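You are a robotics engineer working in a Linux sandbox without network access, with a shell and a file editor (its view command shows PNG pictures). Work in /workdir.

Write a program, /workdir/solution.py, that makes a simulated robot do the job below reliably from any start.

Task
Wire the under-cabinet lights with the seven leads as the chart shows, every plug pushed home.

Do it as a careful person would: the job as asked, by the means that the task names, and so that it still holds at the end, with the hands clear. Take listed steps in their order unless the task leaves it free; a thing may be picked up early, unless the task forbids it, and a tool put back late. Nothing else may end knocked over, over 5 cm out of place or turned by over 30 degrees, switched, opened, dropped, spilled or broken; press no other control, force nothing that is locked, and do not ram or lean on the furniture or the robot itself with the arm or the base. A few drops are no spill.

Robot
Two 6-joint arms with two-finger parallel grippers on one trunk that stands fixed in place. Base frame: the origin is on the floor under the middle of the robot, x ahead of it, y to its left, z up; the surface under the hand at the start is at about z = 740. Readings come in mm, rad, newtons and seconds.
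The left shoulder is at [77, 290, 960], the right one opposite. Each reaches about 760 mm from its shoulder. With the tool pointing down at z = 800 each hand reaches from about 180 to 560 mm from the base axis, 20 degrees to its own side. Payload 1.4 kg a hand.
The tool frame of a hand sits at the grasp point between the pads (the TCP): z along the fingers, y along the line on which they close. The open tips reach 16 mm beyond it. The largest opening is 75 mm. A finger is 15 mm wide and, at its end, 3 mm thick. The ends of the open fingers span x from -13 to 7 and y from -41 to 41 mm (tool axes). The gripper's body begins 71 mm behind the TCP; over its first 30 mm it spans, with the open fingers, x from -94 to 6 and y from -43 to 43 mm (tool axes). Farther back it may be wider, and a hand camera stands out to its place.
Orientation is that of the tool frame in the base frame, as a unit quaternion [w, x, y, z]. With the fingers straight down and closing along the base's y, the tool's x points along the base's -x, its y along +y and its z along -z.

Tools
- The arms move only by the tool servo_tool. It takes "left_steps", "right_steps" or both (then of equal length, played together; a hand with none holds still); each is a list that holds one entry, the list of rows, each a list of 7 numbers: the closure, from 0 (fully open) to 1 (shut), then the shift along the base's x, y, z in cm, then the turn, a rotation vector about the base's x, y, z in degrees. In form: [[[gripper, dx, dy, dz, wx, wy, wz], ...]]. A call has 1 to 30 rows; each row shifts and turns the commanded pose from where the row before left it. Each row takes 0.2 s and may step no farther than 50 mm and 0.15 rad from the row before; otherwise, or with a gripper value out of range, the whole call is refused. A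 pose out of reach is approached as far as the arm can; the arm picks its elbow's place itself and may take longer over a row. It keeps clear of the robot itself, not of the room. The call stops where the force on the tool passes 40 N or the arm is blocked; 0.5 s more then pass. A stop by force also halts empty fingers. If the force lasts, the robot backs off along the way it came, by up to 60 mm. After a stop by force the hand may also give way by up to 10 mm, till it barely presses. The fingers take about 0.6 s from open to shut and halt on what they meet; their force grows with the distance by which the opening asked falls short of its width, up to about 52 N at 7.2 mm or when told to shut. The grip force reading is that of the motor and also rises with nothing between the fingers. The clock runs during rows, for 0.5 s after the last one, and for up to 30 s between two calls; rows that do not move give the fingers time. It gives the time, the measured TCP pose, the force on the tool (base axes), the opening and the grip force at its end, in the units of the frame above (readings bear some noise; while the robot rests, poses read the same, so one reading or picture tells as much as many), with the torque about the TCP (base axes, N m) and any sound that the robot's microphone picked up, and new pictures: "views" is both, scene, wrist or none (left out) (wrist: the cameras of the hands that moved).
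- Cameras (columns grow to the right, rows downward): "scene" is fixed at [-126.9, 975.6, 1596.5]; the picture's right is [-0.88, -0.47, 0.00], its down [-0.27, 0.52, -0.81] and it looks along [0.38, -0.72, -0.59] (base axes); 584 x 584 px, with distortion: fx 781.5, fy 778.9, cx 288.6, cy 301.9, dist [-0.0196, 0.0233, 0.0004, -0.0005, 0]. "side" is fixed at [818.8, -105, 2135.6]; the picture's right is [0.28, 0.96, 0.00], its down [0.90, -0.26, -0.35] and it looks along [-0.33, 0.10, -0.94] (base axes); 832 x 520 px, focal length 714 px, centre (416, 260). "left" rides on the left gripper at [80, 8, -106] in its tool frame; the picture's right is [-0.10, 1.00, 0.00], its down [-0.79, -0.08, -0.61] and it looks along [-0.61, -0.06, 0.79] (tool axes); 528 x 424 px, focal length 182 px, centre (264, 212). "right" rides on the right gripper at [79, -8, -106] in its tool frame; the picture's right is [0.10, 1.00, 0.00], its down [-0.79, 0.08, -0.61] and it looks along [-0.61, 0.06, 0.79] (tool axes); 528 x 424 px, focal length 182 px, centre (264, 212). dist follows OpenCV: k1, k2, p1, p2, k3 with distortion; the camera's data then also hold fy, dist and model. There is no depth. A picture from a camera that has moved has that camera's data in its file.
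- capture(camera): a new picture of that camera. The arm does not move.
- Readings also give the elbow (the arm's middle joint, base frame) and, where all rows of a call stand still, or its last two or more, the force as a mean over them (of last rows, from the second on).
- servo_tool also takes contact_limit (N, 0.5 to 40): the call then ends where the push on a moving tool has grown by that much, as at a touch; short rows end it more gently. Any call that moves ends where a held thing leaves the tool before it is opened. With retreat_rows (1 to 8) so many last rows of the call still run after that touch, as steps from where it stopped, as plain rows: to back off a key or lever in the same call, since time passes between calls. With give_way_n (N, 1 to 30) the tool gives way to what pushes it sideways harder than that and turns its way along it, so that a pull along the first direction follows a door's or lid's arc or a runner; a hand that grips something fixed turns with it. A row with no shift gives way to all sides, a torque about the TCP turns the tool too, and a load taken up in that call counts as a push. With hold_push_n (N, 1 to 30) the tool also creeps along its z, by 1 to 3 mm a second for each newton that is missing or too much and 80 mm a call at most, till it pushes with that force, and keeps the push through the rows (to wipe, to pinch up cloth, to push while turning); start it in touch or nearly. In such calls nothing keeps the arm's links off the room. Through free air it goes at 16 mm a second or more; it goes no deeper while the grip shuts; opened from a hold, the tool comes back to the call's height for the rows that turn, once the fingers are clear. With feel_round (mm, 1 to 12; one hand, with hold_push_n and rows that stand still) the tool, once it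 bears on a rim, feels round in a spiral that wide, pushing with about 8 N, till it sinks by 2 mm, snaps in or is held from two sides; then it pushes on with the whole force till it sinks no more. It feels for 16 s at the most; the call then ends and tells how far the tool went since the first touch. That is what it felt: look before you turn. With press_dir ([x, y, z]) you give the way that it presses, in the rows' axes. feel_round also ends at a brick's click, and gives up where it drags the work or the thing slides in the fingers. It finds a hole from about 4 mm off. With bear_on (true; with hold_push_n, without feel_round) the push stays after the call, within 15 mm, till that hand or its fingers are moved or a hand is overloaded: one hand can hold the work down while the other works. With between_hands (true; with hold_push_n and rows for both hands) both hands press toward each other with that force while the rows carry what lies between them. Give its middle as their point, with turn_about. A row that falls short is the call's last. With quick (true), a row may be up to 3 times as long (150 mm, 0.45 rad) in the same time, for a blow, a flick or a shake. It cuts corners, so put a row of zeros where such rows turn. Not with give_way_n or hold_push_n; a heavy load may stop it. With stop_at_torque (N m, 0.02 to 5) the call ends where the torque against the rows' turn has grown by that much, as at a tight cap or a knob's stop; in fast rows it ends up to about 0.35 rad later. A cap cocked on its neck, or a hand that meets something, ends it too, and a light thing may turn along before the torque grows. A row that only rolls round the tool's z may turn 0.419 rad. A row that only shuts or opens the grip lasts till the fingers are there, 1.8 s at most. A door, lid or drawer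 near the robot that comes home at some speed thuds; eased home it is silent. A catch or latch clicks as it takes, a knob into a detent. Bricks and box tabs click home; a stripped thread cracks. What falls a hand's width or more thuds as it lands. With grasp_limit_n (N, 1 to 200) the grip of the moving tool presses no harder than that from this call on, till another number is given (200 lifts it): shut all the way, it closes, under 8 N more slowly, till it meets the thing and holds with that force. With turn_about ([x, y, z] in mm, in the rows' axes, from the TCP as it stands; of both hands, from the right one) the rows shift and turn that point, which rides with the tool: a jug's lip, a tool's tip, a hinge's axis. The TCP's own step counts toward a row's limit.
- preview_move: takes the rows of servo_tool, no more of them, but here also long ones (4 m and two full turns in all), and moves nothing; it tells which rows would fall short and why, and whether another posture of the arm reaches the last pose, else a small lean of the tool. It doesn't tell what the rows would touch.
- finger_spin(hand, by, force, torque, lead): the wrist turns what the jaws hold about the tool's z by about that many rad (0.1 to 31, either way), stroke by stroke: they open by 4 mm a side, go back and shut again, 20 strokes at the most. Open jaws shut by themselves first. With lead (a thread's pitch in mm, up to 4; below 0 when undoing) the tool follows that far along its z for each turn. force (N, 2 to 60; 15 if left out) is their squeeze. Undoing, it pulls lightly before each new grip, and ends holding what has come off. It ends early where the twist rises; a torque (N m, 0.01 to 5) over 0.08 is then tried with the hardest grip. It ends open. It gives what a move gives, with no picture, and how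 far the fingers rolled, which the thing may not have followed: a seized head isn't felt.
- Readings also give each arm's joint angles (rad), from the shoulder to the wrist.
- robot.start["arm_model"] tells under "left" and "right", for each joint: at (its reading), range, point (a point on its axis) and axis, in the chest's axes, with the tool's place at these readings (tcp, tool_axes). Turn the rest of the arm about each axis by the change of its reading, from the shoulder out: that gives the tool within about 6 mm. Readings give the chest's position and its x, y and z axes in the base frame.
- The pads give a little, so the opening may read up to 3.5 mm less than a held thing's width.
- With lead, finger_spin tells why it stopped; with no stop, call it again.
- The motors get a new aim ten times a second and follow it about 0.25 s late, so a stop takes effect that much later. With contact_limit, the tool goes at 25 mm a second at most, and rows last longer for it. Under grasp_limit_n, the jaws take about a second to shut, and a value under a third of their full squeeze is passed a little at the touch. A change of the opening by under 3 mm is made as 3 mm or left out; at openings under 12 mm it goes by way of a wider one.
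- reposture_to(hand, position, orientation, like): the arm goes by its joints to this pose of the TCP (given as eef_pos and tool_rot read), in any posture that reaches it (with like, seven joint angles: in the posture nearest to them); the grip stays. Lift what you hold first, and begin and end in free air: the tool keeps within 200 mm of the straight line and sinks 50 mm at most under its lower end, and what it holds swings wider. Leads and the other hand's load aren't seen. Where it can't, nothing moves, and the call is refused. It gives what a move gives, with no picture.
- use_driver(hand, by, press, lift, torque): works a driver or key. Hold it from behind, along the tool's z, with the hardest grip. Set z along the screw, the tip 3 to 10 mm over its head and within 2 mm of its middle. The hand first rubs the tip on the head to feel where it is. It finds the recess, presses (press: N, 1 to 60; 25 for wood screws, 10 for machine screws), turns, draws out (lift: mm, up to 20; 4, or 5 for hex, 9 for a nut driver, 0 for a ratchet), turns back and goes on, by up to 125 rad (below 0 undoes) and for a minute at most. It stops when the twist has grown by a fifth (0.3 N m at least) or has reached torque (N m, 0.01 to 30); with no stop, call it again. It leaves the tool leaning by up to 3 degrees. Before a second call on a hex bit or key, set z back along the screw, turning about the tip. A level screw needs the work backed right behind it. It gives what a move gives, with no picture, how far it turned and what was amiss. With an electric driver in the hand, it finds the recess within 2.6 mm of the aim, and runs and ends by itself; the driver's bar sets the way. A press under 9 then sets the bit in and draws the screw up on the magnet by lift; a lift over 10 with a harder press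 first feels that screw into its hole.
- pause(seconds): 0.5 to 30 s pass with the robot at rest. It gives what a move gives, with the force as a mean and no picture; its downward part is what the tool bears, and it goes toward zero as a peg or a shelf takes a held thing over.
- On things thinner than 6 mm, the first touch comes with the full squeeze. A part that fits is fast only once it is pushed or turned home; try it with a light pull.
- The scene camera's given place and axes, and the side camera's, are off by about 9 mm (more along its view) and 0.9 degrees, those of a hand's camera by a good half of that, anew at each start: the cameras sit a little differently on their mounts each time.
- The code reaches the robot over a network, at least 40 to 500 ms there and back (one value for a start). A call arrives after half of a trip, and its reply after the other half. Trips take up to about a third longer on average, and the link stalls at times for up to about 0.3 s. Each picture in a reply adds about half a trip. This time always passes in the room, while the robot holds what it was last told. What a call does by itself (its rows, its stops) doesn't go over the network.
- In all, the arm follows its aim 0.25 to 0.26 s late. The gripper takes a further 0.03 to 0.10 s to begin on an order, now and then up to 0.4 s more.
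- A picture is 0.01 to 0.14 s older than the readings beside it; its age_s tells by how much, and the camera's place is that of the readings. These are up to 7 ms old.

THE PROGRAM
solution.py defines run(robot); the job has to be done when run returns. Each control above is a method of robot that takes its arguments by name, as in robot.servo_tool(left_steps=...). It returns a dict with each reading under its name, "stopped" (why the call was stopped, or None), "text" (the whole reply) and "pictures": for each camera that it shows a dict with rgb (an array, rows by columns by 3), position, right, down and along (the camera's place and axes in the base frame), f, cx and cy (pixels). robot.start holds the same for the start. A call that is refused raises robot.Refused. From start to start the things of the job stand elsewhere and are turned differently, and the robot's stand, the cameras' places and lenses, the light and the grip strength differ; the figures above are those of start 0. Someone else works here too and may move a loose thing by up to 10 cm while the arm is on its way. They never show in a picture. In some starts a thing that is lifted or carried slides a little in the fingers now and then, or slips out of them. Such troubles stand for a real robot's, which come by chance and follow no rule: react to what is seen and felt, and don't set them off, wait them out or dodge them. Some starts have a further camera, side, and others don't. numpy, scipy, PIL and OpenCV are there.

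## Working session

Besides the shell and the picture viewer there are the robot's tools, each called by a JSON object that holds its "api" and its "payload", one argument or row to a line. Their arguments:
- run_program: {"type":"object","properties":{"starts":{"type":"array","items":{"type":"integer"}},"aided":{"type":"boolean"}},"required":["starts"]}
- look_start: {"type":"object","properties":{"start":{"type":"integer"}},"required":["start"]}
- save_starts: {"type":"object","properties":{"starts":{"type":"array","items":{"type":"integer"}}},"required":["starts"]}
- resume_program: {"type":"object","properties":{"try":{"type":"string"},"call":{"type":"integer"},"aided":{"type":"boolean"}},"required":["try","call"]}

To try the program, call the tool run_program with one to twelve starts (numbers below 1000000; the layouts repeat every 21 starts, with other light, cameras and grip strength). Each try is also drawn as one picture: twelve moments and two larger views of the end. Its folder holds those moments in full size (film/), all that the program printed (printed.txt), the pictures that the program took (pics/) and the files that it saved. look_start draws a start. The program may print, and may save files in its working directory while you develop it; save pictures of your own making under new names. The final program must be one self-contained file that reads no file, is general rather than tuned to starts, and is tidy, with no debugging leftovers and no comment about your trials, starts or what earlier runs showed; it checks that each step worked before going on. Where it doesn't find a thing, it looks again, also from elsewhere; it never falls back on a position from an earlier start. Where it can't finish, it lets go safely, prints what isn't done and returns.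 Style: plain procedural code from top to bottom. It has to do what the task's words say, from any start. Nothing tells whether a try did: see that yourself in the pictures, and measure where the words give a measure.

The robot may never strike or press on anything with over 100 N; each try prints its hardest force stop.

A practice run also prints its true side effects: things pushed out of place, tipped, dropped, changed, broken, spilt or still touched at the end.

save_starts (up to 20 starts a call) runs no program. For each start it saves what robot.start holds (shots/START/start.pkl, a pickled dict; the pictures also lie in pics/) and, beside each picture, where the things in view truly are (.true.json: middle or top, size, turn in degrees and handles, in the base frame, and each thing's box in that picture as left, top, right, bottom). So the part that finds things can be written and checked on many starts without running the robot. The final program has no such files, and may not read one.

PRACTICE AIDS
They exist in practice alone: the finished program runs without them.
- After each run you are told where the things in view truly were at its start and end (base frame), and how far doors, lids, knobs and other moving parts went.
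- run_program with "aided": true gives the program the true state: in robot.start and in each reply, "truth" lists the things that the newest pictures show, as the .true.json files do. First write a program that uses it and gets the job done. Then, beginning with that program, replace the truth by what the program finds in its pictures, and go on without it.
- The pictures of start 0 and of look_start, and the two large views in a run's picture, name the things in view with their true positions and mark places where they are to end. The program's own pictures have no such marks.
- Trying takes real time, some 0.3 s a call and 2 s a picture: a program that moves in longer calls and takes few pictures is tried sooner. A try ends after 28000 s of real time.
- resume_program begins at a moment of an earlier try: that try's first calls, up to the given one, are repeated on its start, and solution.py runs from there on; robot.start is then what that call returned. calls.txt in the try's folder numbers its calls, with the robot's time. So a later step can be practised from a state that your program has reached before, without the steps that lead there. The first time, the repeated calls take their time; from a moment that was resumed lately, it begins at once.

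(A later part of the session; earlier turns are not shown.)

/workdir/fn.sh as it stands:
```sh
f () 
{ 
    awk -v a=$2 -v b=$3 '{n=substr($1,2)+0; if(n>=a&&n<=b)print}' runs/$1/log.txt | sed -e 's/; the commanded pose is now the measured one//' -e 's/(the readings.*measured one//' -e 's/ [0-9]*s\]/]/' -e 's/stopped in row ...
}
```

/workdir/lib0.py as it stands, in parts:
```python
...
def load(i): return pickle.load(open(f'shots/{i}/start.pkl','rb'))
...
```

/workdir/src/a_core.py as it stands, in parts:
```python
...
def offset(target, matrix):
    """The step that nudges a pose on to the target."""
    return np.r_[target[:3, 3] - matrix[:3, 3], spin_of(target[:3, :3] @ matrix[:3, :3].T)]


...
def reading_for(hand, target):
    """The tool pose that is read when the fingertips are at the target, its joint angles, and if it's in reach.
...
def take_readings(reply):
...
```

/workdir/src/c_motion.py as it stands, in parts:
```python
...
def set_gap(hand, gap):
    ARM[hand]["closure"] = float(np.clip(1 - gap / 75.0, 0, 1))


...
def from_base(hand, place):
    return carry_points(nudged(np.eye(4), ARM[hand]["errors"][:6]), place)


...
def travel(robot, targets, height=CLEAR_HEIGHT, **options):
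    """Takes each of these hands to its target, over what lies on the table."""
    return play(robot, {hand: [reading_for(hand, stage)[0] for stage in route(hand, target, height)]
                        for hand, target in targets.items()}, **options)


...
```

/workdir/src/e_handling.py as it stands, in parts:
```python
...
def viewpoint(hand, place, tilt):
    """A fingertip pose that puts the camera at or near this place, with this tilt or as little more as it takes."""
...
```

{"api": "run_program", "payload": {
  "starts": [28,31,46,33,34,35,36,37],
  "aided": true
}}

```text
start 28: the program ran to its end; ended at 1286 s after 501 calls; force stops 0; side effects: none; picture: runs/030_start28/film.png
truly, at the start (base frame, mm): white lead middle [366.0, 392.0, 743.0]; white plug middle [436.0, 471.0, 747.0], turned -58.0 degrees; white plug middle [467.0, 419.0, 747.0], turned -58.0 degrees; white lead middle [278.0, 337.0, 745.0]; white plug middle [383.0, 337.0, 747.0], turned -107.0 degrees; white plug middle [366.0, 275.0, 747.0], turned -110.0 degrees; blue lead middle [340.0, 259.0, 743.0]; blue plug middle [446.0, 289.0, 747.0], turned -90.0 degrees; blue plug middle [446.0, 229.0, 747.0], turned -90.0 degrees; white lead middle [322.0, 17.0, 743.0]; white plug middle [400.0, 87.0, 747.0], turned -64.0 degrees; white plug middle [424.0, 32.0, 747.0], turned -67.0 degrees; white lead middle [275.0, -53.0, 746.0]; white plug middle [344.0, 35.0, 747.0], turned -50.0 degrees; white plug middle [368.0, -18.0, 747.0], turned -49.0 degrees; black lead middle [317.0, -84.0, 743.0]
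truly, at the end (base frame, mm): white lead middle [403.0, 413.0, 761.0]; white plug middle [497.0, 480.0, 782.0], turned -90.0 degrees; white plug middle [497.0, 343.0, 782.0], turned -90.0 degrees; white lead middle [417.0, 280.0, 764.0]; white plug middle [497.0, 383.0, 782.0], turned -89.0 degrees; white plug middle [496.0, 166.0, 782.0], turned -93.0 degrees; blue lead middle [397.0, 20.0, 760.0]; blue plug middle [499.0, 85.0, 782.0], turned -90.0 degrees; blue plug middle [498.0, -42.0, 782.0], turned -90.0 degrees; white lead middle [407.0, -38.0, 761.0]; white plug middle [497.0, 45.0, 782.0], turned -89.0 degrees; white plug middle [497.0, -126.0, 782.0], turned -90.0 degrees; white lead middle [398.0, -197.0, 761.0]; white plug middle [497.0, -166.0, 782.0], turned -90.0 degrees; white plug middle [497.0, -223.0, 782.0], turned -90.0 degrees; black lead middle [398.0, 190.0, 760.0]
taken 14 scenes 19 real 1617

start 31: the program ran to its end; ended at 1309 s after 508 calls; force stops 0; side effects: none; picture: runs/030_start31/film.png
truly, at the start (base frame, mm): white lead middle [315.0, 401.0, 743.0]; white plug middle [418.0, 384.0, 747.0], turned -116.0 degrees; white plug middle [391.0, 330.0, 747.0], turned -116.0 degrees; white lead middle [263.0, 252.0, 743.0]; white plug middle [366.0, 277.0, 747.0], turned -93.0 degrees; white plug middle [362.0, 217.0, 747.0], turned -93.0 degrees; blue lead middle [302.0, 176.0, 743.0]; blue plug middle [417.0, 168.0, 747.0], turned -124.0 degrees; blue plug middle [383.0, 118.0, 747.0], turned -124.0 degrees; white lead middle [279.0, -5.0, 743.0]; white plug middle [383.0, -1.0, 747.0], turned -105.0 degrees; white plug middle [368.0, -59.0, 747.0], turned -105.0 degrees; white lead middle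 [349.0, -83.0, 743.0]; white plug middle [457.0, -65.0, 747.0], turned -128.0 degrees; white plug middle [420.0, -112.0, 747.0], turned -128.0 degrees; black lead middle [259.0, -290.0, 743.0]
truly, at the end (base frame, mm): white lead middle [416.0, 227.0, 761.0]; white plug middle [497.0, 333.0, 782.0], turned -90.0 degrees; white plug middle [497.0, 115.0, 782.0], turned -90.0 degrees; white lead middle [400.0, 360.0, 761.0]; white plug middle [497.0, 430.0, 782.0], turned -90.0 degrees; white plug middle [496.0, 293.0, 782.0], turned -90.0 degrees; blue lead middle [415.0, -15.0, 764.0]; blue plug middle [499.0, -92.0, 782.0], turned -90.0 degrees; blue plug middle [499.0, 35.0, 782.0], turned -90.0 degrees; white lead middle [406.0, -85.0, 761.0]; white plug middle [496.0, -6.0, 782.0], turned -88.0 degrees; white plug middle [497.0, -176.0, 782.0], turned -91.0 degrees; white lead middle [419.0, -292.0, 767.0]; white plug middle [496.0, -216.0, 782.0], turned -90.0 degrees; white plug middle [497.0, -273.0, 782.0], turned -90.0 degrees; black lead middle [397.0, 139.0, 761.0]
taken 14 scenes 19 real 1674

start 46: the program ran to its end; ended at 1233 s after 497 calls; force stops 0; side effects: none; picture: runs/030_start46/film.png
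truly, at the start (base frame, mm): white lead middle [258.0, 333.0, 743.0]; white plug middle [361.0, 352.0, 747.0], turned -96.0 degrees; white plug middle [354.0, 292.0, 747.0], turned -96.0 degrees; white lead middle [355.0, 242.0, 743.0]; white plug middle [463.0, 235.0, 747.0], turned -114.0 degrees; white plug middle [439.0, 180.0, 747.0], turned -113.0 degrees; blue lead middle [279.0, 31.0, 743.0]; blue plug middle [374.0, 86.0, 747.0], turned -76.0 degrees; blue plug middle [388.0, 28.0, 747.0], turned -76.0 degrees; white lead middle [341.0, -77.0, 743.0]; white plug middle [437.0, -42.0, 747.0], turned -83.0 degrees; white plug middle [444.0, -102.0, 747.0], turned -83.0 degrees; white lead middle [251.0, -173.0, 743.0]; white plug middle [342.0, -122.0, 747.0], turned -77.0 degrees; white plug middle [357.0, -179.0, 747.0], turned -81.0 degrees; black lead middle [315.0, -179.0, 746.0]
truly, at the end (base frame, mm): white lead middle [419.0, 316.0, 765.0]; white plug middle [497.0, 243.0, 782.0], turned -90.0 degrees; white plug middle [497.0, 380.0, 782.0], turned -90.0 degrees; white lead middle [413.0, 172.0, 760.0]; white plug middle [497.0, 283.0, 782.0], turned -89.0 degrees; white plug middle [497.0, 65.0, 782.0], turned -91.0 degrees; blue lead middle [398.0, -80.0, 761.0]; blue plug middle [499.0, -15.0, 782.0], turned -90.0 degrees; blue plug middle [499.0, -142.0, 782.0], turned -90.0 degrees; white lead middle [407.0, -139.0, 761.0]; white plug middle [497.0, -55.0, 782.0], turned -90.0 degrees; white plug middle [497.0, -226.0, 782.0], turned -90.0 degrees; white lead middle [398.0, -297.0, 762.0]; white plug middle [497.0, -266.0, 782.0], turned -90.0 degrees; white plug middle [497.0, -323.0, 782.0], turned -90.0 degrees; black lead middle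 [413.0, 94.0, 764.0]
taken 14 scenes 19 real 1617

start 33: the program ran to its end; ended at 1239 s after 454 calls; force stops 0; side effects: none; picture: runs/030_start33/film.png
truly, at the start (base frame, mm): white lead middle [357.0, 372.0, 743.0]; white plug middle [450.0, 419.0, 747.0], turned -80.0 degrees; white plug middle [461.0, 360.0, 747.0], turned -80.0 degrees; white lead middle [290.0, 169.0, 743.0]; white plug middle [376.0, 231.0, 747.0], turned -70.0 degrees; white plug middle [396.0, 175.0, 747.0], turned -70.0 degrees; blue lead middle [334.0, 47.0, 743.0]; blue plug middle [440.0, 76.0, 747.0], turned -91.0 degrees; blue plug middle [439.0, 16.0, 747.0], turned -91.0 degrees; white lead middle [343.0, -45.0, 743.0]; white plug middle [442.0, -14.0, 747.0], turned -90.0 degrees; white plug middle [443.0, -74.0, 747.0], turned -90.0 degrees; white lead middle [309.0, -186.0, 743.0]; white plug middle [411.0, -157.0, 747.0], turned -91.0 degrees; white plug middle [410.0, -217.0, 747.0], turned -91.0 degrees; black lead middle [287.0, -356.0, 744.0]
truly, at the end (base frame, mm): white lead middle [402.0, 311.0, 761.0]; white plug middle [497.0, 380.0, 782.0], turned -91.0 degrees; white plug middle [496.0, 243.0, 782.0], turned -91.0 degrees; white lead middle [413.0, 177.0, 760.0]; white plug middle [497.0, 283.0, 782.0], turned -89.0 degrees; white plug middle [496.0, 65.0, 782.0], turned -91.0 degrees; blue lead middle [398.0, -80.0, 761.0]; blue plug middle [499.0, -15.0, 782.0], turned -90.0 degrees; blue plug middle [499.0, -142.0, 782.0], turned -90.0 degrees; white lead middle [406.0, -139.0, 761.0]; white plug middle [496.0, -55.0, 782.0], turned -89.0 degrees; white plug middle [497.0, -226.0, 782.0], turned -90.0 degrees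; white lead middle [398.0, -297.0, 762.0]; white plug middle [497.0, -266.0, 782.0], turned -90.0 degrees; white plug middle [497.0, -323.0, 782.0], turned -90.0 degrees; black lead middle [404.0, 93.0, 775.0]
taken 14 scenes 18 real 1505

start 34: the program ran to its end; ended at 1347 s after 527 calls; force stops 2, the hardest at 106 N; side effects: none; picture: runs/030_start34/film.png
truly, at the start (base frame, mm): white lead middle [297.0, 243.0, 743.0]; white plug middle [391.0, 289.0, 747.0], turned -80.0 degrees; white plug middle [400.0, 230.0, 747.0], turned -80.0 degrees; white lead middle [238.0, 79.0, 743.0]; white plug middle [336.0, 119.0, 747.0], turned -85.0 degrees; white plug middle [342.0, 59.0, 747.0], turned -85.0 degrees; blue lead middle [343.0, -19.0, 743.0]; blue plug middle [452.0, -7.0, 747.0], turned -100.0 degrees; blue plug middle [442.0, -67.0, 747.0], turned -100.0 degrees; white lead middle [347.0, -148.0, 743.0]; white plug middle [449.0, -123.0, 747.0], turned -93.0 degrees; white plug middle [446.0, -183.0, 747.0], turned -93.0 degrees; white lead middle [284.0, -259.0, 743.0]; white plug middle [377.0, -208.0, 747.0], turned -78.0 degrees; white plug middle [389.0, -267.0, 747.0], turned -78.0 degrees; black lead middle [366.0, -364.0, 743.0]
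truly, at the end (base frame, mm): white lead middle [415.0, 73.0, 761.0]; white plug middle [497.0, 183.0, 782.0], turned -90.0 degrees; white plug middle [497.0, -35.0, 782.0], turned -90.0 degrees; white lead middle [401.0, 210.0, 761.0]; white plug middle [497.0, 280.0, 782.0], turned -90.0 degrees; white plug middle [497.0, 143.0, 782.0], turned -90.0 degrees; blue lead middle [398.0, -180.0, 761.0]; blue plug middle [499.0, -115.0, 782.0], turned -90.0 degrees; blue plug middle [499.0, -242.0, 782.0], turned -90.0 degrees; white lead middle [407.0, -238.0, 761.0]; white plug middle [497.0, -155.0, 782.0], turned -90.0 degrees; white plug middle [497.0, -326.0, 782.0], turned -90.0 degrees; white lead middle [398.0, -399.0, 762.0]; white plug middle [497.0, -366.0, 782.0], turned -90.0 degrees; white plug middle [497.0, -423.0, 782.0], turned -90.0 degrees; black lead middle [398.0, -7.0, 761.0]
taken 14 scenes 18 real 1710

start 35: the program ran to its end; ended at 1227 s after 494 calls; force stops 0; side effects: none; picture: runs/030_start35/film.png
truly, at the start (base frame, mm): white lead middle [321.0, 316.0, 743.0]; white plug middle [408.0, 373.0, 747.0], turned -74.0 degrees; white plug middle [425.0, 315.0, 747.0], turned -74.0 degrees; white lead middle [307.0, 205.0, 743.0]; white plug middle [395.0, 265.0, 747.0], turned -72.0 degrees; white plug middle [412.0, 207.0, 747.0], turned -72.0 degrees; blue lead middle [294.0, 111.0, 744.0]; blue plug middle [403.0, 146.0, 747.0], turned -84.0 degrees; blue plug middle [393.0, 101.0, 747.0], turned -79.0 degrees; white lead middle [325.0, 40.0, 744.0]; white plug middle [430.0, 32.0, 747.0], turned -109.0 degrees; white plug middle [406.0, -24.0, 747.0], turned -111.0 degrees; white lead middle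 [308.0, -45.0, 743.0]; white plug middle [410.0, -75.0, 747.0], turned -124.0 degrees; white plug middle [377.0, -125.0, 747.0], turned -124.0 degrees; black lead middle [317.0, -223.0, 743.0]
truly, at the end (base frame, mm): white lead middle [415.0, 226.0, 761.0]; white plug middle [497.0, 333.0, 782.0], turned -89.0 degrees; white plug middle [497.0, 115.0, 782.0], turned -91.0 degrees; white lead middle [418.0, 366.0, 764.0]; white plug middle [497.0, 293.0, 782.0], turned -91.0 degrees; white plug middle [497.0, 430.0, 782.0], turned -90.0 degrees; blue lead middle [446.0, -14.0, 768.0]; blue plug middle [499.0, 35.0, 782.0], turned -30.0 degrees; blue plug middle [498.0, -92.0, 782.0], turned -90.0 degrees; white lead middle [410.0, -73.0, 763.0]; white plug middle [497.0, -5.0, 782.0], turned -90.0 degrees; white plug middle [497.0, -176.0, 782.0], turned -90.0 degrees; white lead middle [398.0, -248.0, 761.0]; white plug middle [497.0, -216.0, 782.0], turned -89.0 degrees; white plug middle [497.0, -273.0, 782.0], turned -90.0 degrees; black lead middle [398.0, 139.0, 761.0]
taken 14 scenes 17 real 1654

start 36: the program ran to its end; ended at 1148 s after 494 calls; force stops 0; side effects: none; picture: runs/030_start36/film.png
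truly, at the start (base frame, mm): white lead middle [307.0, 315.0, 743.0]; white plug middle [404.0, 352.0, 747.0], turned -86.0 degrees; white plug middle [408.0, 292.0, 747.0], turned -86.0 degrees; white lead middle [393.0, 129.0, 744.0]; white plug middle [454.0, 216.0, 747.0], turned -52.0 degrees; white plug middle [491.0, 169.0, 747.0], turned -52.0 degrees; blue lead middle [350.0, 102.0, 743.0]; blue plug middle [459.0, 93.0, 747.0], turned -109.0 degrees; blue plug middle [440.0, 36.0, 747.0], turned -109.0 degrees; white lead middle [375.0, -115.0, 743.0]; white plug middle [450.0, -43.0, 747.0], turned -63.0 degrees; white plug middle [477.0, -96.0, 747.0], turned -63.0 degrees; white lead middle [393.0, -184.0, 744.0]; white plug middle [490.0, -141.0, 747.0], turned -81.0 degrees; white plug middle [499.0, -201.0, 747.0], turned -81.0 degrees; black lead middle [294.0, -263.0, 743.0]
truly, at the end (base frame, mm): white lead middle [466.0, 173.0, 760.0]; white plug middle [547.0, 283.0, 782.0], turned -90.0 degrees; white plug middle [547.0, 65.0, 782.0], turned -90.0 degrees; white lead middle [471.0, 324.0, 767.0]; white plug middle [547.0, 243.0, 782.0], turned -90.0 degrees; white plug middle [547.0, 380.0, 782.0], turned -90.0 degrees; blue lead middle [448.0, -80.0, 761.0]; blue plug middle [549.0, -15.0, 782.0], turned -90.0 degrees; blue plug middle [549.0, -142.0, 782.0], turned -90.0 degrees; white lead middle [456.0, -142.0, 761.0]; white plug middle [546.0, -55.0, 782.0], turned -90.0 degrees; white plug middle [547.0, -226.0, 782.0], turned -90.0 degrees; white lead middle [447.0, -293.0, 762.0]; white plug middle [546.0, -266.0, 782.0], turned -90.0 degrees; white plug middle [547.0, -323.0, 782.0], turned -90.0 degrees; black lead middle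 [463.0, 94.0, 764.0]
taken 14 scenes 18 real 1551

start 37: the program ran to its end; ended at 1290 s after 485 calls; force stops 0; side effects: none; picture: runs/030_start37/film.png
truly, at the start (base frame, mm): white lead middle [391.0, 361.0, 743.0]; white plug middle [453.0, 445.0, 747.0], turned -53.0 degrees; white plug middle [489.0, 397.0, 747.0], turned -53.0 degrees; white lead middle [376.0, 183.0, 743.0]; white plug middle [452.0, 254.0, 747.0], turned -58.0 degrees; white plug middle [483.0, 203.0, 747.0], turned -58.0 degrees; blue lead middle [332.0, 73.0, 743.0]; blue plug middle [409.0, 152.0, 747.0], turned -60.0 degrees; blue plug middle [438.0, 100.0, 747.0], turned -60.0 degrees; white lead middle [418.0, -12.0, 743.0]; white plug middle [520.0, 10.0, 747.0], turned -94.0 degrees; white plug middle [515.0, -50.0, 747.0], turned -95.0 degrees; white lead middle [281.0, -29.0, 743.0]; white plug middle [382.0, 4.0, 747.0], turned -88.0 degrees; white plug middle [384.0, -56.0, 747.0], turned -89.0 degrees; black lead middle [410.0, -231.0, 743.0]
truly, at the end (base frame, mm): white lead middle [453.0, 360.0, 761.0]; white plug middle [547.0, 430.0, 782.0], turned -90.0 degrees; white plug middle [547.0, 293.0, 782.0], turned -90.0 degrees; white lead middle [461.0, 226.0, 764.0]; white plug middle [547.0, 333.0, 782.0], turned -90.0 degrees; white plug middle [547.0, 115.0, 782.0], turned -90.0 degrees; blue lead middle [447.0, -31.0, 761.0]; blue plug middle [548.0, 35.0, 782.0], turned -90.0 degrees; blue plug middle [549.0, -92.0, 782.0], turned -90.0 degrees; white lead middle [456.0, -91.0, 761.0]; white plug middle [547.0, -5.0, 782.0], turned -89.0 degrees; white plug middle [547.0, -176.0, 782.0], turned -90.0 degrees; white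 lead middle [448.0, -248.0, 761.0]; white plug middle [547.0, -216.0, 782.0], turned -90.0 degrees; white plug middle [547.0, -273.0, 782.0], turned -90.0 degrees; black lead middle [448.0, 144.0, 761.0]
taken 14 scenes 17 real 1612
```

```bash
cd /workdir; n=$(grep -m1 'passed its limit' runs/030_start34/log.txt | sed 's/^.\([0-9]*\).*/\1/'); . ./fn.sh; f 030_start34 $((n-22)) $((n+40)) 190; grep -h resynced runs/030_*/log.txt | cut -c1-120 | head -20
```

```text
[87]   poor view right (12, 104)
[89] SCENE 4  
[89] JOB black (-38,-247,7 -4d s1.35 t0.47) -> ASIDE b0.0
[90]   poor view right (13, 107)
[92]     fit share 0.79 moved [-0.1, -0.4, -0.3, 0.5, -0.0, -0.7] [-38.5, -247.5, 6.5] ypr [-4.6, -0.0, -5.3] 
[96]     settled 0.5 [-0.4, -0.2, -0.1]
[97]     closed right [-41.4, -247.5, 2.2] ypr [175.0, -35.0, -180.0]
[97]   take right {'tilt': 35.0, 'flip': 0.0, 'shift': -2.0, 'height': 3.0, 'gap': 27.0, 'room': 4.0, 'worth': 4.0} [-4.8, 0.0, -1.8] ang 35.0
[100]   lay [-100.0, -500.0, 7.0] ypr [0.0, -0.0, 0.0]
[106]   lagging [[0.4, 2.4, -2.0], [-66.5, 42.4, -16.9]]
[106]   poor view right (4, 79)
[107]   ! r 2 (right hand): the force on the tool passed its limit at 40 N (the readings are from after the stop)
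[109]   poor view right (7, 77)
[110]   lagging [[0.6, 3.2, 1.3], [-16.9, 8.0, -33.3]]
[111]   lagging [[1.1, 3.6, -2.3], [-13.6, 6.5, -26.7]]
[112]   lagging [[0.3, 3.4, -4.7], [-14.8, 7.3, -28.2]]
[113]   lagging [[0.2, 5.3, -1.0], [-12.7, 6.6, -23.3]]
[114]   lagging [[0.7, 5.7, -1.1], [-15.4, 6.3, -29.5]]
[114]     resynced [[-0.4, -3.2, 1.8, -0.2, 0.2, -0.1], [19.4, -11.2, 22.3, -3.1, -6.0, -0.4]]
[114] SCENE 5 bla?  
[114] JOB white (-120,-171,7 12d s1.37 t0.48) -> 4 IN b0.6 lift
[115]     fit share 0.71 moved [-2.6, -0.6, 0.0, -0.0, -0.2, -0.5] [-122.1, -171.9, 7.4] ypr [11.7, 0.0, 1.6] truth [-97.9, -173.8, 7.0] (12.0, 90)
[118]     settled 0.6 [-0.5, -0.0, 0.3]
[119]     closed right [-127.7, -173.0, 3.6] ypr [-168.0, -35.4, -179.8]
[119]   take right {'tilt': 35.0, 'flip': 0.0, 'shift': -5.0, 'height': 3.0, 'gap': 27.0, 'room': 4.0, 'worth': 4.0} [-6.9, -0.0, 0.3] ang 35.4
[119]   landing [-115.0, -252.8, 7.0] ypr [45.0, -0.0, 0.0]
[123]     hold [-6.9, -0.0, 0.3] ang 35.4 -> [-6.4, 0.0, 0.9] ang 34.9 [-132.2, -322.8, 62.7] ypr [0.4, -30.4, 0.5] truth [-107.9, -323.8, 61.0] (0.0, 60)
[129]     crept pin [-1.5, 0.0, 0.8] ypr [-0.3, -1.4, 0.5] gap 12.9 
[130]     press 14.0 -2.5 pin [-22.1, 6.0, -9.2] ypr [-0.3, -5.1, 0.7] gap 12.9
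[130]   MISSED
[132]     hold [-6.4, 0.0, 0.9] ang 34.9 -> [-6.5, 0.0, 0.7] ang 34.9 [-134.1, -323.3, 60.8] ypr [0.5, -31.1, 0.8] truth [-109.9, -324.8, 59.0] (0.0, 59)
[138]     crept pin [-1.8, 0.4, 0.5] ypr [-0.4, -1.3, 0.2] gap 12.9 
[139]     press 14.0 -2.5 pin [-1.5, -1.7, 1.4] ypr [-0.3, -1.4, -0.3] gap 12.9
[140]     press 17.0 0.0 pin [0.5, -0.5, 2.0] ypr [0.1, -2.2, 0.1] gap 12.9
[141]     press 21.0 0.0 pin [1.3, 0.0, 1.8] ypr [0.1, -2.1, -0.1] gap 12.9
[142]     press 23.0 0.0 pin [1.7, -1.4, 2.5] ypr [-0.0, -1.9, -0.1] gap 12.9
[143]     press -2 -4 pin [0.8, -1.4, 1.5] ypr [-0.3, -1.9, -0.2] gap 12.9
[144]     press 0 0 pin [2.0, 0.7, 2.0] ypr [-0.2, -1.8, -0.1] gap 12.9
[147]     settled 1.0 [-0.7, 0.4, 0.6]
[12 37s]     resynced [[-0.3, -0.2, -0.6, 0.1, 0.0, 0.0], [0.7, 0.2, -1.0, -0.1, 0.0, 0.1]]
[39 102s]     resynced [[1.7, 1.0, 0.1, -0.0, -0.1, -0.1], [-0.7, 0.2, 1.3, -0.0, -0.2, -0.1]]
[12 36s]     resynced [[0.6, -0.0, -1.1, 0.3, 0.0, 0.1], [0.1, -0.7, -0.3, 0.0, 0.0, 0.2]]
[39 99s]     resynced [[-0.2, -0.4, 1.2, -0.4, -0.2, -0.0], [-1.2, 1.0, 0.4, 0.0, -0.3, -0.0]]
[12 40s]     resynced [[-0.4, 0.9, 0.6, -0.1, -0.1, -0.1], [0.2, 1.1, 1.0, -0.1, -0.1, -0.1]]
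[31 112s]     resynced [[0.2, -0.9, -0.7, 0.1, -0.0, 0.1], [-0.5, -2.1, -1.0, 0.1, -0.1, 0.2]]
[12 36s]     resynced [[0.1, 0.2, 1.3, -0.2, -0.2, -0.1], [0.1, 0.6, 0.4, 0.2, -0.2, 0.1]]
[39 100s]     resynced [[-0.5, -0.2, -2.8, 0.1, 0.1, -0.1], [3.7, -1.7, 0.3, -0.7, -0.9, 0.2]]
[114 314s]     resynced [[-0.4, -3.2, 1.8, -0.2, 0.2, -0.1], [19.4, -11.2, 22.3, -3.1, -6.0, -0.4]]
[185 487s]     resynced [[0.1, 3.4, -1.5, 0.1, 0.0, 0.0], [8.0, 2.8, 8.7, 0.4, -2.7, -0.0]]
[195 520s]     resynced [[1.6, -2.2, 2.8, -0.4, -0.1, 0.2], [3.2, -0.6, -38.1, 0.5, 0.7, 0.3]]
[316 819s]     resynced [[0.8, -1.7, 0.2, 0.1, -0.1, 0.1], [8.6, -4.9, 2.6, -1.1, -2.2, -0.0]]
[344 883s]     resynced [[0.8, -0.8, 2.1, -0.3, -0.0, -0.1], [-0.7, 4.2, 6.0, 0.2, 0.1, -0.1]]
[388 993s]     resynced [[-0.1, -0.8, -2.3, -0.1, 0.1, 0.0], [1.8, -4.2, -2.0, -0.7, -0.5, -0.0]]
[472 1200s]     resynced [[-0.2, -1.2, -0.8, -0.1, 0.0, -0.2], [-4.6, 2.3, -2.3, 0.5, 0.6, -0.3]]
[12 36s]     resynced [[-0.5, -0.5, 0.4, -0.0, -0.2, -0.1], [0.3, 0.3, 1.1, 0.0, -0.1, -0.0]]
[40 102s]     resynced [[0.5, -0.3, -0.8, 0.1, 0.0, 0.1], [1.0, -0.6, 0.1, 0.1, 0.0, -0.0]]
[12 32s]     resynced [[0.4, 0.2, 0.4, 0.1, -0.2, -0.1], [-0.3, -0.6, 0.5, -0.2, -0.2, -0.1]]
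[37 85s]     resynced [[-0.5, -0.7, -0.7, 0.0, 0.0, 0.0], [0.8, -0.5, 0.2, 0.1, -0.2, 0.1]]
[280 649s]     resynced [[-0.1, -0.2, 1.8, 0.2, -0.5, 0.2], [8.1, -2.5, 4.5, -0.7, -2.1, -0.4]]
```

```bash
cd /workdir; cat > pu.py <<'EOF'
import re,glob,sys
for f in sorted(glob.glob(f'runs/{sys.argv[1]}_*/log.txt')):
    out=[];cur=None
    for l in open(f):
        m=re.search(r'pin \[(.*?)\]',l); p=m and eval(m[1])
        if 'crept' in l: out.append('')
        elif 'press 14.0' in l: out[-1]+=f"{p[0]:.0f}({p[1]:.0f},{p[2]:.0f})"
        elif re.search(r'press (17|21|23|24|25|27|28|31)',l): out[-1]+=f" {l.split('press ')[1][:2]}"
        elif 'snap' in l: out[-1]+='*'
        elif 'MISSED' in l: out[-1]+=' M'
        elif 'REGRIP' in l: out[-1]+=' R'
        elif 'LOOSE' in l: out[-1]+=' LOOSE'
        elif '! stopped' in l and out: out[-1]+='!' if 'blocked' in l else '!F'
    print(f[9:-8],'|'.join(out))
EOF
python pu.py 030; grep -h 'FAILED\|BAD\|noway\|draw_out\|IN THE\|OUT OF\|LOST\|poor\|UP\|lagging\|left the' runs/030_*/log.txt | cut -c1-140
```

```text
start28 2(1,-0) 17* 21|3(-2,1)* 17|2(1,-0) 17 21* 23|-0(0,0) 17 21* 23|3(-3,-0)* 17|-0(3,2) 17 21 23 R 21 24|1(1,-0) 17 21 23 R 21 24 R* 25|4(-3,0)* 17|4(4,0)* 17|2(1,-0) 17 21* 23|*5(-2,0)|3(2,-0) 17* 21|3(1,0)* 17|1(2,1)* 17|4(-0,-1) 17* 21
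start31 3(0,0)* 17|3(-2,-0) 17* 21|6(-0,0)* 17|2(1,0) 17 21 23 R* 21|*4(3,1)|3(2,-0) 17 21 23 R 21 24|2(2,0) 17 21 23 R 21 24 R* 25|4(-3,1) 17 21 23 R 21* 24|3(2,1)* 17|1(0,0) 17* 21|1(-2,0)* 17|*7(1,0)|2(2,-0) 17* 21|1(3,1)* 17|3(-1,-0) 17 21* 23
start33 2(-2,0) 17* 21|4(2,0)* 17|3(-1,0) 17* 21|2(-1,0)* 17|*3(3,0)|3(1,0)* 17|6(3,-0) 17* 21|5(3,-0)* 17|4(-1,-1)* 17|1(-2,1) 17 21* 23|2(-0,0) 17 21* 23|4(1,0) 17* 21|*4(3,1)|-11(0,-5) M|2(-2,-1) 17* 21
start34 2(-2,-0)* 17|-0(-3,0)* 17!F|-22(6,-9) M|-2(-2,1) 17 21 23 R 21 24 R 25! 28|2(-1,1) 17* 21|1(-1,0) 17* 21|2(2,-1) 17 21* 23|1(0,-1) 17* 21|7(1,-0)* 17!F|3(3,0)* 17| M|1(-2,-0) 17 21* 23|5(-2,-0)* 17|2(-1,0)* 17|5(0,0)* 17|*6(4,-1)|*5(-3,1)
start35 2(-0,0) 17 21* 23|2(-2,0)* 17|2(-0,0)* 17|4(1,0)* 17|2(2,-0) 17 21 23 R* 21|3(2,-0) 17* 21|5(2,-0) 17* 21|7(-3,-1) 17 21 23 R 21 24|5(-2,-0) 17 21 23 R 21 24 R* 25|4(1,0)* 17|1(-1,0) 17 21 23 R 21* 24|2(1,1) 17* 21|4(3,-0) 17* 21|1(2,0) 17 21* 23|6(-1,-1)* 17
start36 2(-2,-1)* 17|2(-4,0)* 17|3(1,-0) 17* 21|2(-0,0)* 17|3(1,0) 17 21* 23|-0(3,0) 17* 21|6(3,-1) 17 21 23 R 21 24|5(2,0) 17 21 23 R 21 24 R 25* 28|7(3,0)* 17|3(-2,0)* 17|4(-0,-0)* 17|4(-2,0)* 17|3(1,-0) 17* 21|*5(3,0)|6(-2,-0) 17 21* 23
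start37 3(-0,0) 17 21 23 R 21* 24|1(-1,0)* 17|6(1,-0)* 17|1(2,0) 17 21* 23|2(1,0)* 17|1(1,0)* 17|2(2,-0) 17 21* 23|0(2,1)* 17|5(2,-1) 17* 21|5(3,-0) 17* 21|2(-2,-0) 17 21 23 R 21 24|1(-3,-0) 17 21 23 R 21* 24|3(-0,-0) 17 21* 23|4(-1,-1) 17* 21|1(-2,1) 17* 21
start46 3(-2,-0) 17* 21|2(-2,1)* 17|2(-1,0) 17 21 23 R* 21|2(1,0) 17* 21|2(0,-0) 17* 21| M|2(2,0)* 17|6(2,0) 17* 21|4(2,0)* 17|1(-1,1)* 17|3(-0,-0) 17 21 23 R 21* 24|1(-1,1) 17* 21|2(2,0) 17* 21|2(2,-0) 17* 21|6(-1,0) 17* 21
[438 1122s]   lagging [[-32.4, 29.6, -4.0]]
[438 1122s]   BAD HOLD
[438 1122s]   plug_in driver DC FAILED
[439 1124s]   lagging [[-21.2, 30.5, -15.7]]
[448 1147s]   noway black (-62,81,6 17d s1.19 t0.54) -> driver DC b2.0
[455 1169s]   noway black (-62,81,6 18d s1.28 t0.50) -> driver DC b2.0
[465 1194s] JOB draw_out (-62,81,6 18d s1.28 t0.50) True
[345 880s]   noway white (-43,253,7 12d s1.39 t0.47) -> hub A b2.0
[352 901s]   noway white (-42,253,7 12d s1.47 t0.51) -> hub A b2.0
[362 932s] JOB draw_out (-42,253,7 12d s1.47 t0.51) True
[392 1076s]   OUT OF REACH an: row 19 (row 19: the arm would meet the robot's body; short by 12.0 mm and 0.0 rad)
[36 96s]   lagging [[2.1, 0.1, 2.5], [-24.8, 12.6, 1.9]]
[36 96s]   poor view right (9, 90)
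[37 97s]   lagging [[-27.3, 13.6, -0.5]]
[79 214s]   poor view right (14, 131)
[87 233s]   poor view right (12, 104)
[90 244s]   poor view right (13, 107)
[106 294s]   lagging [[0.4, 2.4, -2.0], [-66.5, 42.4, -16.9]]
[106 294s]   poor view right (4, 79)
[109 298s]   poor view right (7, 77)
[110 302s]   lagging [[0.6, 3.2, 1.3], [-16.9, 8.0, -33.3]]
[111 305s]   lagging [[1.1, 3.6, -2.3], [-13.6, 6.5, -26.7]]
[112 308s]   lagging [[0.3, 3.4, -4.7], [-14.8, 7.3, -28.2]]
[113 311s]   lagging [[0.2, 5.3, -1.0], [-12.7, 6.6, -23.3]]
[114 314s]   lagging [[0.7, 5.7, -1.1], [-15.4, 6.3, -29.5]]
[183 486s]   lagging [[-1.0, -0.9, -0.7], [-21.2, 6.8, -20.9]]
[183 486s]   poor view right (6, 92)
[184 487s]   lagging [[-17.8, 3.9, 15.8]]
[185 487s]   poor view right (8, 89)
[186 495s]   lagging [[-25.7, 4.0, 22.8], [-2.4, 4.2, -0.7]]
[188 498s]   lagging [[-4.2, -2.1, 42.3]]
[188 498s]   take right {'tilt': 35.0, 'flip': 0.0, 'shift': -5.0, 'height': 3.0, 'gap': 27.0, 'room': 4.0, 'worth': 4.0} gap 32.9 FAILED
[189 502s]   lagging [[-4.2, 4.1, -5.0], [-4.6, -0.3, 35.1]]
[190 505s]   lagging [[-3.6, 2.6, -3.6], [-4.6, 2.6, 38.9]]
[191 508s]   lagging [[-1.9, 1.4, -5.0], [-2.9, 1.4, 38.2]]
[192 511s]   lagging [[0.3, 0.1, -3.3], [-3.9, 2.8, 35.0]]
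[193 515s]   lagging [[0.4, 0.5, 0.4], [-3.0, -1.0, 38.8]]
[194 518s]   lagging [[-2.5, 1.4, -1.9], [-1.8, -0.1, 39.4]]
[195 520s]   lagging [[0.3, 5.0, -1.4], [-1.8, -0.8, 41.3]]
[250 655s]   poor view right (11, 97)
[251 656s]   lagging [[-17.6, 16.0, 3.8]]
[273 703s]   poor view right (9, 162)
[281 723s]   poor view right (12, 99)
[312 810s]   lagging [[-2.1, 3.1, -1.7], [-53.4, 30.1, -6.3]]
[312 810s]   poor view right (2, 88)
[315 815s]   poor view right (9, 82)
[342 881s]   poor view right (9, 107)
[378 972s]   lagging [[0.4, 0.5, -0.3], [-25.1, 23.9, -4.7]]
[378 972s]   poor view right (7, 81)
[379 974s]   lagging [[-28.6, 26.3, 0.1]]
[381 977s]   poor view right (13, 100)
[436 1118s]   lagging [[-1.9, 2.3, -5.9], [-26.2, 18.7, -9.5]]
[436 1118s]   poor view right (5, 88)
[437 1120s]   lagging [[-43.6, 32.2, 0.3]]
[438 1120s]   poor view right (6, 71)
[439 1123s]   poor view right (9, 66)
[518 1322s]   poor view right (21, 107)
```

```bash
cd /workdir; grep -n 'passed its' runs/030_start34/log.txt | cut -c1-260; . ./fn.sh; f 030_start34 365 382 200; python - <<'EOF'
import glob,json,numpy as np
fs=sorted(glob.glob('runs/030_start34/pics/*_right.json'),key=lambda f:int(f.split('/')[-1].split('_')[0]))
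J=[(f.split('/')[-1].split('_')[0],json.load(open(f))) for f in fs]
for n,j in J[38:62]: print(n,j['position'],np.round(j['along'],2),j['age_s'])
EOF
```

```text
53:[107 296s]   ! stopped in row 2 (right hand): the force on the tool passed its limit at 40 N (the readings are from after the stop); the commanded pose is now the measured one
187:[313 812s]   ! stopped in row 2 (right hand): the force on the tool passed its limit at 106 N (the readings are from after the stop); the commanded pose is now the measured one
[369]     crept pin [-0.2, 0.2, -0.3] ypr [-0.5, -0.9, 0.5] 
[370]     press 14.0 -2.5 pin [0.8, -1.7, -0.5] ypr [0.1, 0.2, -0.2]
[371]     press 17.0 0.0 pin [4.2, -0.1, -0.5] ypr [-0.4, -0.3, 0.7]
[372]     press 21.0 0.0 pin [4.5, 0.0, 0.1] ypr [-0.5, -0.6, 0.7]
[373]   !  heard: snap
[373]     press 23.0 0.0 pin [7.4, -1.4, 0.2] ypr [0.1, 0.0, -0.0]
[374]     press -2 -4 pin [5.2, -3.7, -1.0] ypr [-0.5, -0.3, -0.0]
[375]     press 0 0 pin [8.4, -0.2, 0.3] ypr [0.1, 0.3, -0.1]
[375]   plug_in hub A ok
[378]   lagging [[0.4, 0.5, -0.3], [-25.1, 23.9, -4.7]]
[378]   poor view right (7, 81)
[379]   lagging [[-28.6, 26.3, 0.1]]
[381]   poor view right (13, 100)
110 [360.0, -240.0, 937.4] [ 0.67  0.1  -0.74] 0.043
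111 [378.9, -355.0, 935.2] [ 0.54  0.08 -0.84] 0.019
112 [284.0, -464.0, 935.7] [ 0.36  0.05 -0.93] 0.037
113 [364.3, -562.5, 948.0] [ 0.66  0.04 -0.75] 0.037
115 [368.4, -649.7, 957.5] [ 0.78  0.03 -0.62] 0.029
117 [369.4, -650.7, 958.7] [ 0.79  0.03 -0.62] 0.024
118 [344.6, -348.4, 838.8] [ 0.98  0.02 -0.21] 0.036
121 [341.7, -348.1, 837.3] [ 0.98  0.02 -0.21] 0.031
136 [268.6, -659.6, 943.6] [ 0.34  0.01 -0.94] 0.041
137 [428.4, -585.9, 934.8] [ 0.75 -0.09 -0.65] 0.026
140 [419.3, -581.2, 903.9] [ 0.66 -0.04 -0.75] 0.02
141 [387.4, -454.6, 965.7] [ 0.75  0.02 -0.66] 0.039
143 [287.2, -356.2, 958.4] [ 0.45  0.04 -0.89] 0.027
144 [389.0, -241.9, 960.0] [ 0.6   0.06 -0.79] 0.031
145 [388.4, -141.4, 957.6] [ 0.73  0.08 -0.68] 0.046
146 [289.7, -22.7, 963.4] [ 0.44  0.11 -0.89] 0.044
147 [260.0, -300.4, 844.4] [ 0.92  0.29 -0.24] 0.029
157 [284.5, -435.4, 911.2] [ 0.72  0.07 -0.69] 0.03
158 [307.3, -438.0, 847.9] [ 0.96  0.09 -0.25] 0.05
167 [283.5, -436.8, 910.5] [ 0.71  0.07 -0.7 ] 0.038
168 [306.3, -439.5, 848.3] [ 0.96  0.09 -0.25] 0.03
201 [294.9, -438.9, 911.2] [ 0.72  0.07 -0.69] 0.019
202 [316.6, -441.2, 846.0] [ 0.97  0.1  -0.22] 0.05
216 [381.3, -9.1, 949.9] [ 0.81  0.14 -0.57] 0.022
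```

```bash
cd /workdir; python - <<'EOF'
import cv2,numpy as np
P='runs/030_start34/pics/%03d_right.png'
cv2.imwrite('v/a.png',np.hstack([cv2.imread(P%n) for n in (115,137,140)]))
EOF
sed -n '104,110p;311,315p' runs/030_start34/calls.txt; ls runs/030_start34/film | head -20; . ./fn.sh; f 030_start34 305 318 200; f 030_start34 176 188 200
```

```text
104 286.4 s servo_tool
105 290.4 s servo_tool
106 293.6 s servo_tool
107 296.2 s servo_tool
108 298.4 s pause
109 298.7 s capture
110 302.1 s servo_tool
311 807.5 s servo_tool
312 810.2 s servo_tool
313 812.4 s servo_tool
314 814.7 s pause
315 815.0 s capture
00_0s.png
01_36s.png
02_93s.png
03_139s.png
04_206s.png
05_302s.png
06_477s.png
07_665s.png
08_819s.png
09_965s.png
10_1207s.png
11_1347s.png
[312]   lagging [[-2.1, 3.1, -1.7], [-53.4, 30.1, -6.3]]
[312]   poor view right (2, 88)
[313]   ! r 2 (right hand): the force on the tool passed its limit at 106 N (the readings are from after the stop)
[315]   poor view right (9, 82)
[316]     resynced [[0.8, -1.7, 0.2, 0.1, -0.1, 0.1], [8.6, -4.9, 2.6, -1.1, -2.2, -0.0]]
[316] SCENE 11 bla?  blu (-170,-41,7 68d s1.40 t0.57)-touch switch c21 m999
[316] JOB blue (-170,-41,7 68d s1.40 t0.57) -> hub SWITCH b0.0
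[317]     fit share 0.68 moved [0.0, -0.8, -0.3, -0.4, -0.2, 0.5] [-170.4, -42.2, 6.4] ypr [68.4, 0.1, 4.5] truth [-146.6, -42.3, 7.0] (68.0, 90)
[183]   lagging [[-1.0, -0.9, -0.7], [-21.2, 6.8, -20.9]]
[183]   poor view right (6, 92)
[184]   lagging [[-17.8, 3.9, 15.8]]
[185]   poor view right (8, 89)
[185]     resynced [[0.1, 3.4, -1.5, 0.1, 0.0, 0.0], [8.0, 2.8, 8.7, 0.4, -2.7, -0.0]]
[185] SCENE 6  whi (-114,-218,7 36d s1.40 t0.55)-4 IN c14 m227
[185] JOB white (-114,-218,7 36d s1.40 t0.55) -> 3 OUT b0.0
[186]   lagging [[-25.7, 4.0, 22.8], [-2.4, 4.2, -0.7]]
[186]     fit share 0.90 moved [-0.9, -1.6, -0.1, 0.6, -0.2, -1.4] [-114.7, -219.6, 7.0] ypr [34.3, 0.3, -0.7] truth [-90.8, -219.9, 7.0] (36.0, 90)
[188]   lagging [[-4.2, -2.1, 42.3]]
[188]   take right {'tilt': 35.0, 'flip': 0.0, 'shift': -5.0, 'height': 3.0, 'gap': 27.0, 'room': 4.0, 'worth': 4.0} gap 32.9 FAILED
```

View /workdir/v/a.png

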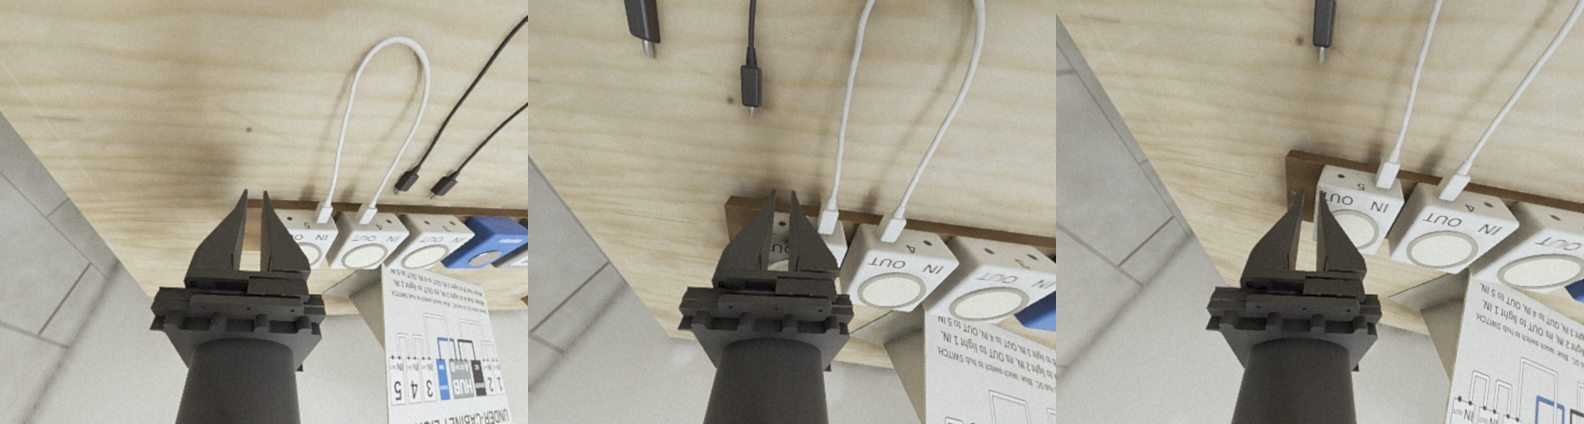

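```bash
cd /workdir; ls runs/030_start34/ | grep state | tr '\n' ' '; cat > solution.py <<'EOF'
import sys; sys.path.insert(0,'/workdir')
from dev import *
def run(robot):
    a,tk,nd,leads=pickle.load(open('/workdir/runs/030_start34/state104.pkl','rb')); ARM.update(a); TAKEN.update(tk)
    middle = from_base("left", [400, 0, 740])[1]; turn=4
    rows = {"left": np.linspace(460, middle + 10, 7), "right": np.linspace(middle - 10, -555, 7)}
    stray = np.random.default_rng(turn).uniform(-15, 15, (7, 2))
    for h in HANDS: set_gap(h,13)
    def show(tag,r):
        A=ARM['right']; print(tag,r['t'],'lag',np.round(offset(A['aim'],A['tool'])*[1,1,1,57,57,57]),'q',np.round(A['angles'],2),'F',np.round(r['right_contact_force']),r.get('stopped') or '')
    for index in (6,5):
        x, tilt = ((-125, -10), (-225, -20), (-140, 0))[(index + turn) % 3]
        places = {hand: np.r_[stray[index] + [x, rows[hand][index]], 220] for hand in HANDS}
        T={hand: viewpoint(hand, places[hand], tilt) for hand in HANDS}
        print('target',T['right'][:3,3],np.round(reading_for('right',T['right'])[1],2))
        r = travel(robot, T); show('moved',r)
        for k in range(9 if index==5 else 2):
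            r=robot.pause(seconds=.5); take_readings(r); show('  p',r)
EOF
```

```text
state104.pkl state176.pkl state188.pkl state215.pkl state243.pkl state272.pkl state30.pkl state306.pkl state335.pkl state377.pkl state406.pkl state435.pkl state465.pkl state493.pkl state5.pkl state517.pkl state59.pkl state78.pkl 
```

{"api": "resume_program", "payload": {
  "try": "030_start34",
  "call": 104
}}

```text
start 34: the program ran to its end; ended at 307 s after 13 calls; force stops 1, the hardest at 50 N; side effects: none; picture: runs/031_start34/film.png
truly, at the start (base frame, mm): white lead middle [297.0, 243.0, 743.0]; white plug middle [391.0, 289.0, 747.0], turned -80.0 degrees; white plug middle [400.0, 230.0, 747.0], turned -80.0 degrees; white lead middle [238.0, 79.0, 743.0]; white plug middle [336.0, 119.0, 747.0], turned -85.0 degrees; white plug middle [342.0, 59.0, 747.0], turned -85.0 degrees; blue lead middle [343.0, -19.0, 743.0]; blue plug middle [452.0, -7.0, 747.0], turned -100.0 degrees; blue plug middle [442.0, -67.0, 747.0], turned -100.0 degrees; white lead middle [347.0, -148.0, 743.0]; white plug middle [449.0, -123.0, 747.0], turned -93.0 degrees; white plug middle [446.0, -183.0, 747.0], turned -93.0 degrees; white lead middle [284.0, -259.0, 743.0]; white plug middle [377.0, -208.0, 747.0], turned -78.0 degrees; white plug middle [389.0, -267.0, 747.0], turned -78.0 degrees; black lead middle [366.0, -364.0, 743.0]
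truly, at the end (base frame, mm): white lead middle [297.0, 243.0, 743.0]; white plug middle [391.0, 289.0, 747.0], turned -80.0 degrees; white plug middle [400.0, 230.0, 747.0], turned -80.0 degrees; white lead middle [293.0, 372.0, 743.0]; white plug middle [374.0, 419.0, 747.0], turned -84.0 degrees; white plug middle [411.0, 355.0, 747.0], turned -89.0 degrees; blue lead middle [343.0, -19.0, 743.0]; blue plug middle [452.0, -7.0, 747.0], turned -100.0 degrees; blue plug middle [442.0, -67.0, 747.0], turned -100.0 degrees; white lead middle [347.0, -148.0, 743.0]; white plug middle [449.0, -123.0, 747.0], turned -93.0 degrees; white plug middle [446.0, -183.0, 747.0], turned -93.0 degrees; white lead middle [284.0, -259.0, 743.0]; white plug middle [377.0, -208.0, 747.0], turned -78.0 degrees; white plug middle [389.0, -267.0, 747.0], turned -78.0 degrees; black lead middle [289.0, -614.0, 743.0]
target [-197.98 -545.18   70.55] [-0.78  1.06  0.95  1.28  1.84 -0.8 ]
moved 289.6 lag [ 4.  1.  2.  0. -1. -0.] q [-0.78  1.06  0.96  1.28  1.84 -0.81] F [0. 0. 0.] 
  p 290.8 lag [ 4.  1.  2.  0. -1. -0.] q [-0.78  1.06  0.96  1.28  1.84 -0.81] F [-1.  2. -1.] 
  p 292.1 lag [ 4.  1.  2.  0. -1. -0.] q [-0.78  1.06  0.96  1.28  1.84 -0.81] F [-1. -0.  0.] 
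target [ -58.32 -449.26   77.87] [-0.49  1.21  0.55  1.43  1.66 -0.53]
moved 294.2 lag [-48.  32.   5.   7.  12.  -0.] q [-0.49  1.3   0.37  1.29  1.68 -0.54] F [-4.  3. -1.] 
  p 297.1 lag [-33.  26.  40.   4.   6.  -4.] q [-0.49  1.41  0.29  1.36  1.68 -0.61] F [-28.  15.  18.] stopped (right hand): the force on the tool passed its limit at 50 N (the readings are from after the stop); the commanded pose is now the measured one
  p 298.4 lag [-21.  21.  57.   3.   3.  -4.] q [-0.5   1.51  0.16  1.45  1.69 -0.61] F [-1.  1. -1.] 
  p 299.6 lag [-28.  25.  49.   4.   5.  -4.] q [-0.5   1.51  0.13  1.44  1.69 -0.61] F [-2.  0. -2.] 
  p 300.9 lag [-28.  25.  49.   4.   5.  -4.] q [-0.5   1.51  0.13  1.44  1.69 -0.61] F [-2.  1. -2.] 
  p 302.3 lag [-28.  25.  48.   4.   5.  -4.] q [-0.5   1.51  0.13  1.45  1.69 -0.61] F [-2.  1. -1.] 
  p 303.6 lag [-33.  28.  42.   4.   6.  -4.] q [-0.5   1.49  0.13  1.43  1.69 -0.61] F [-3.  1. -2.] 
  p 304.8 lag [-34.  28.  42.   4.   6.  -4.] q [-0.5   1.49  0.13  1.43  1.69 -0.61] F [-2.  2. -2.] 
  p 306.1 lag [-34.  28.  42.   4.   6.  -4.] q [-0.5   1.49  0.13  1.43  1.69 -0.61] F [-1.  1. -1.] 
  p 307.4 lag [-34.  28.  42.   5.   6.  -4.] q [-0.5   1.49  0.13  1.43  1.69 -0.61] F [-2.  1. -2.]
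```

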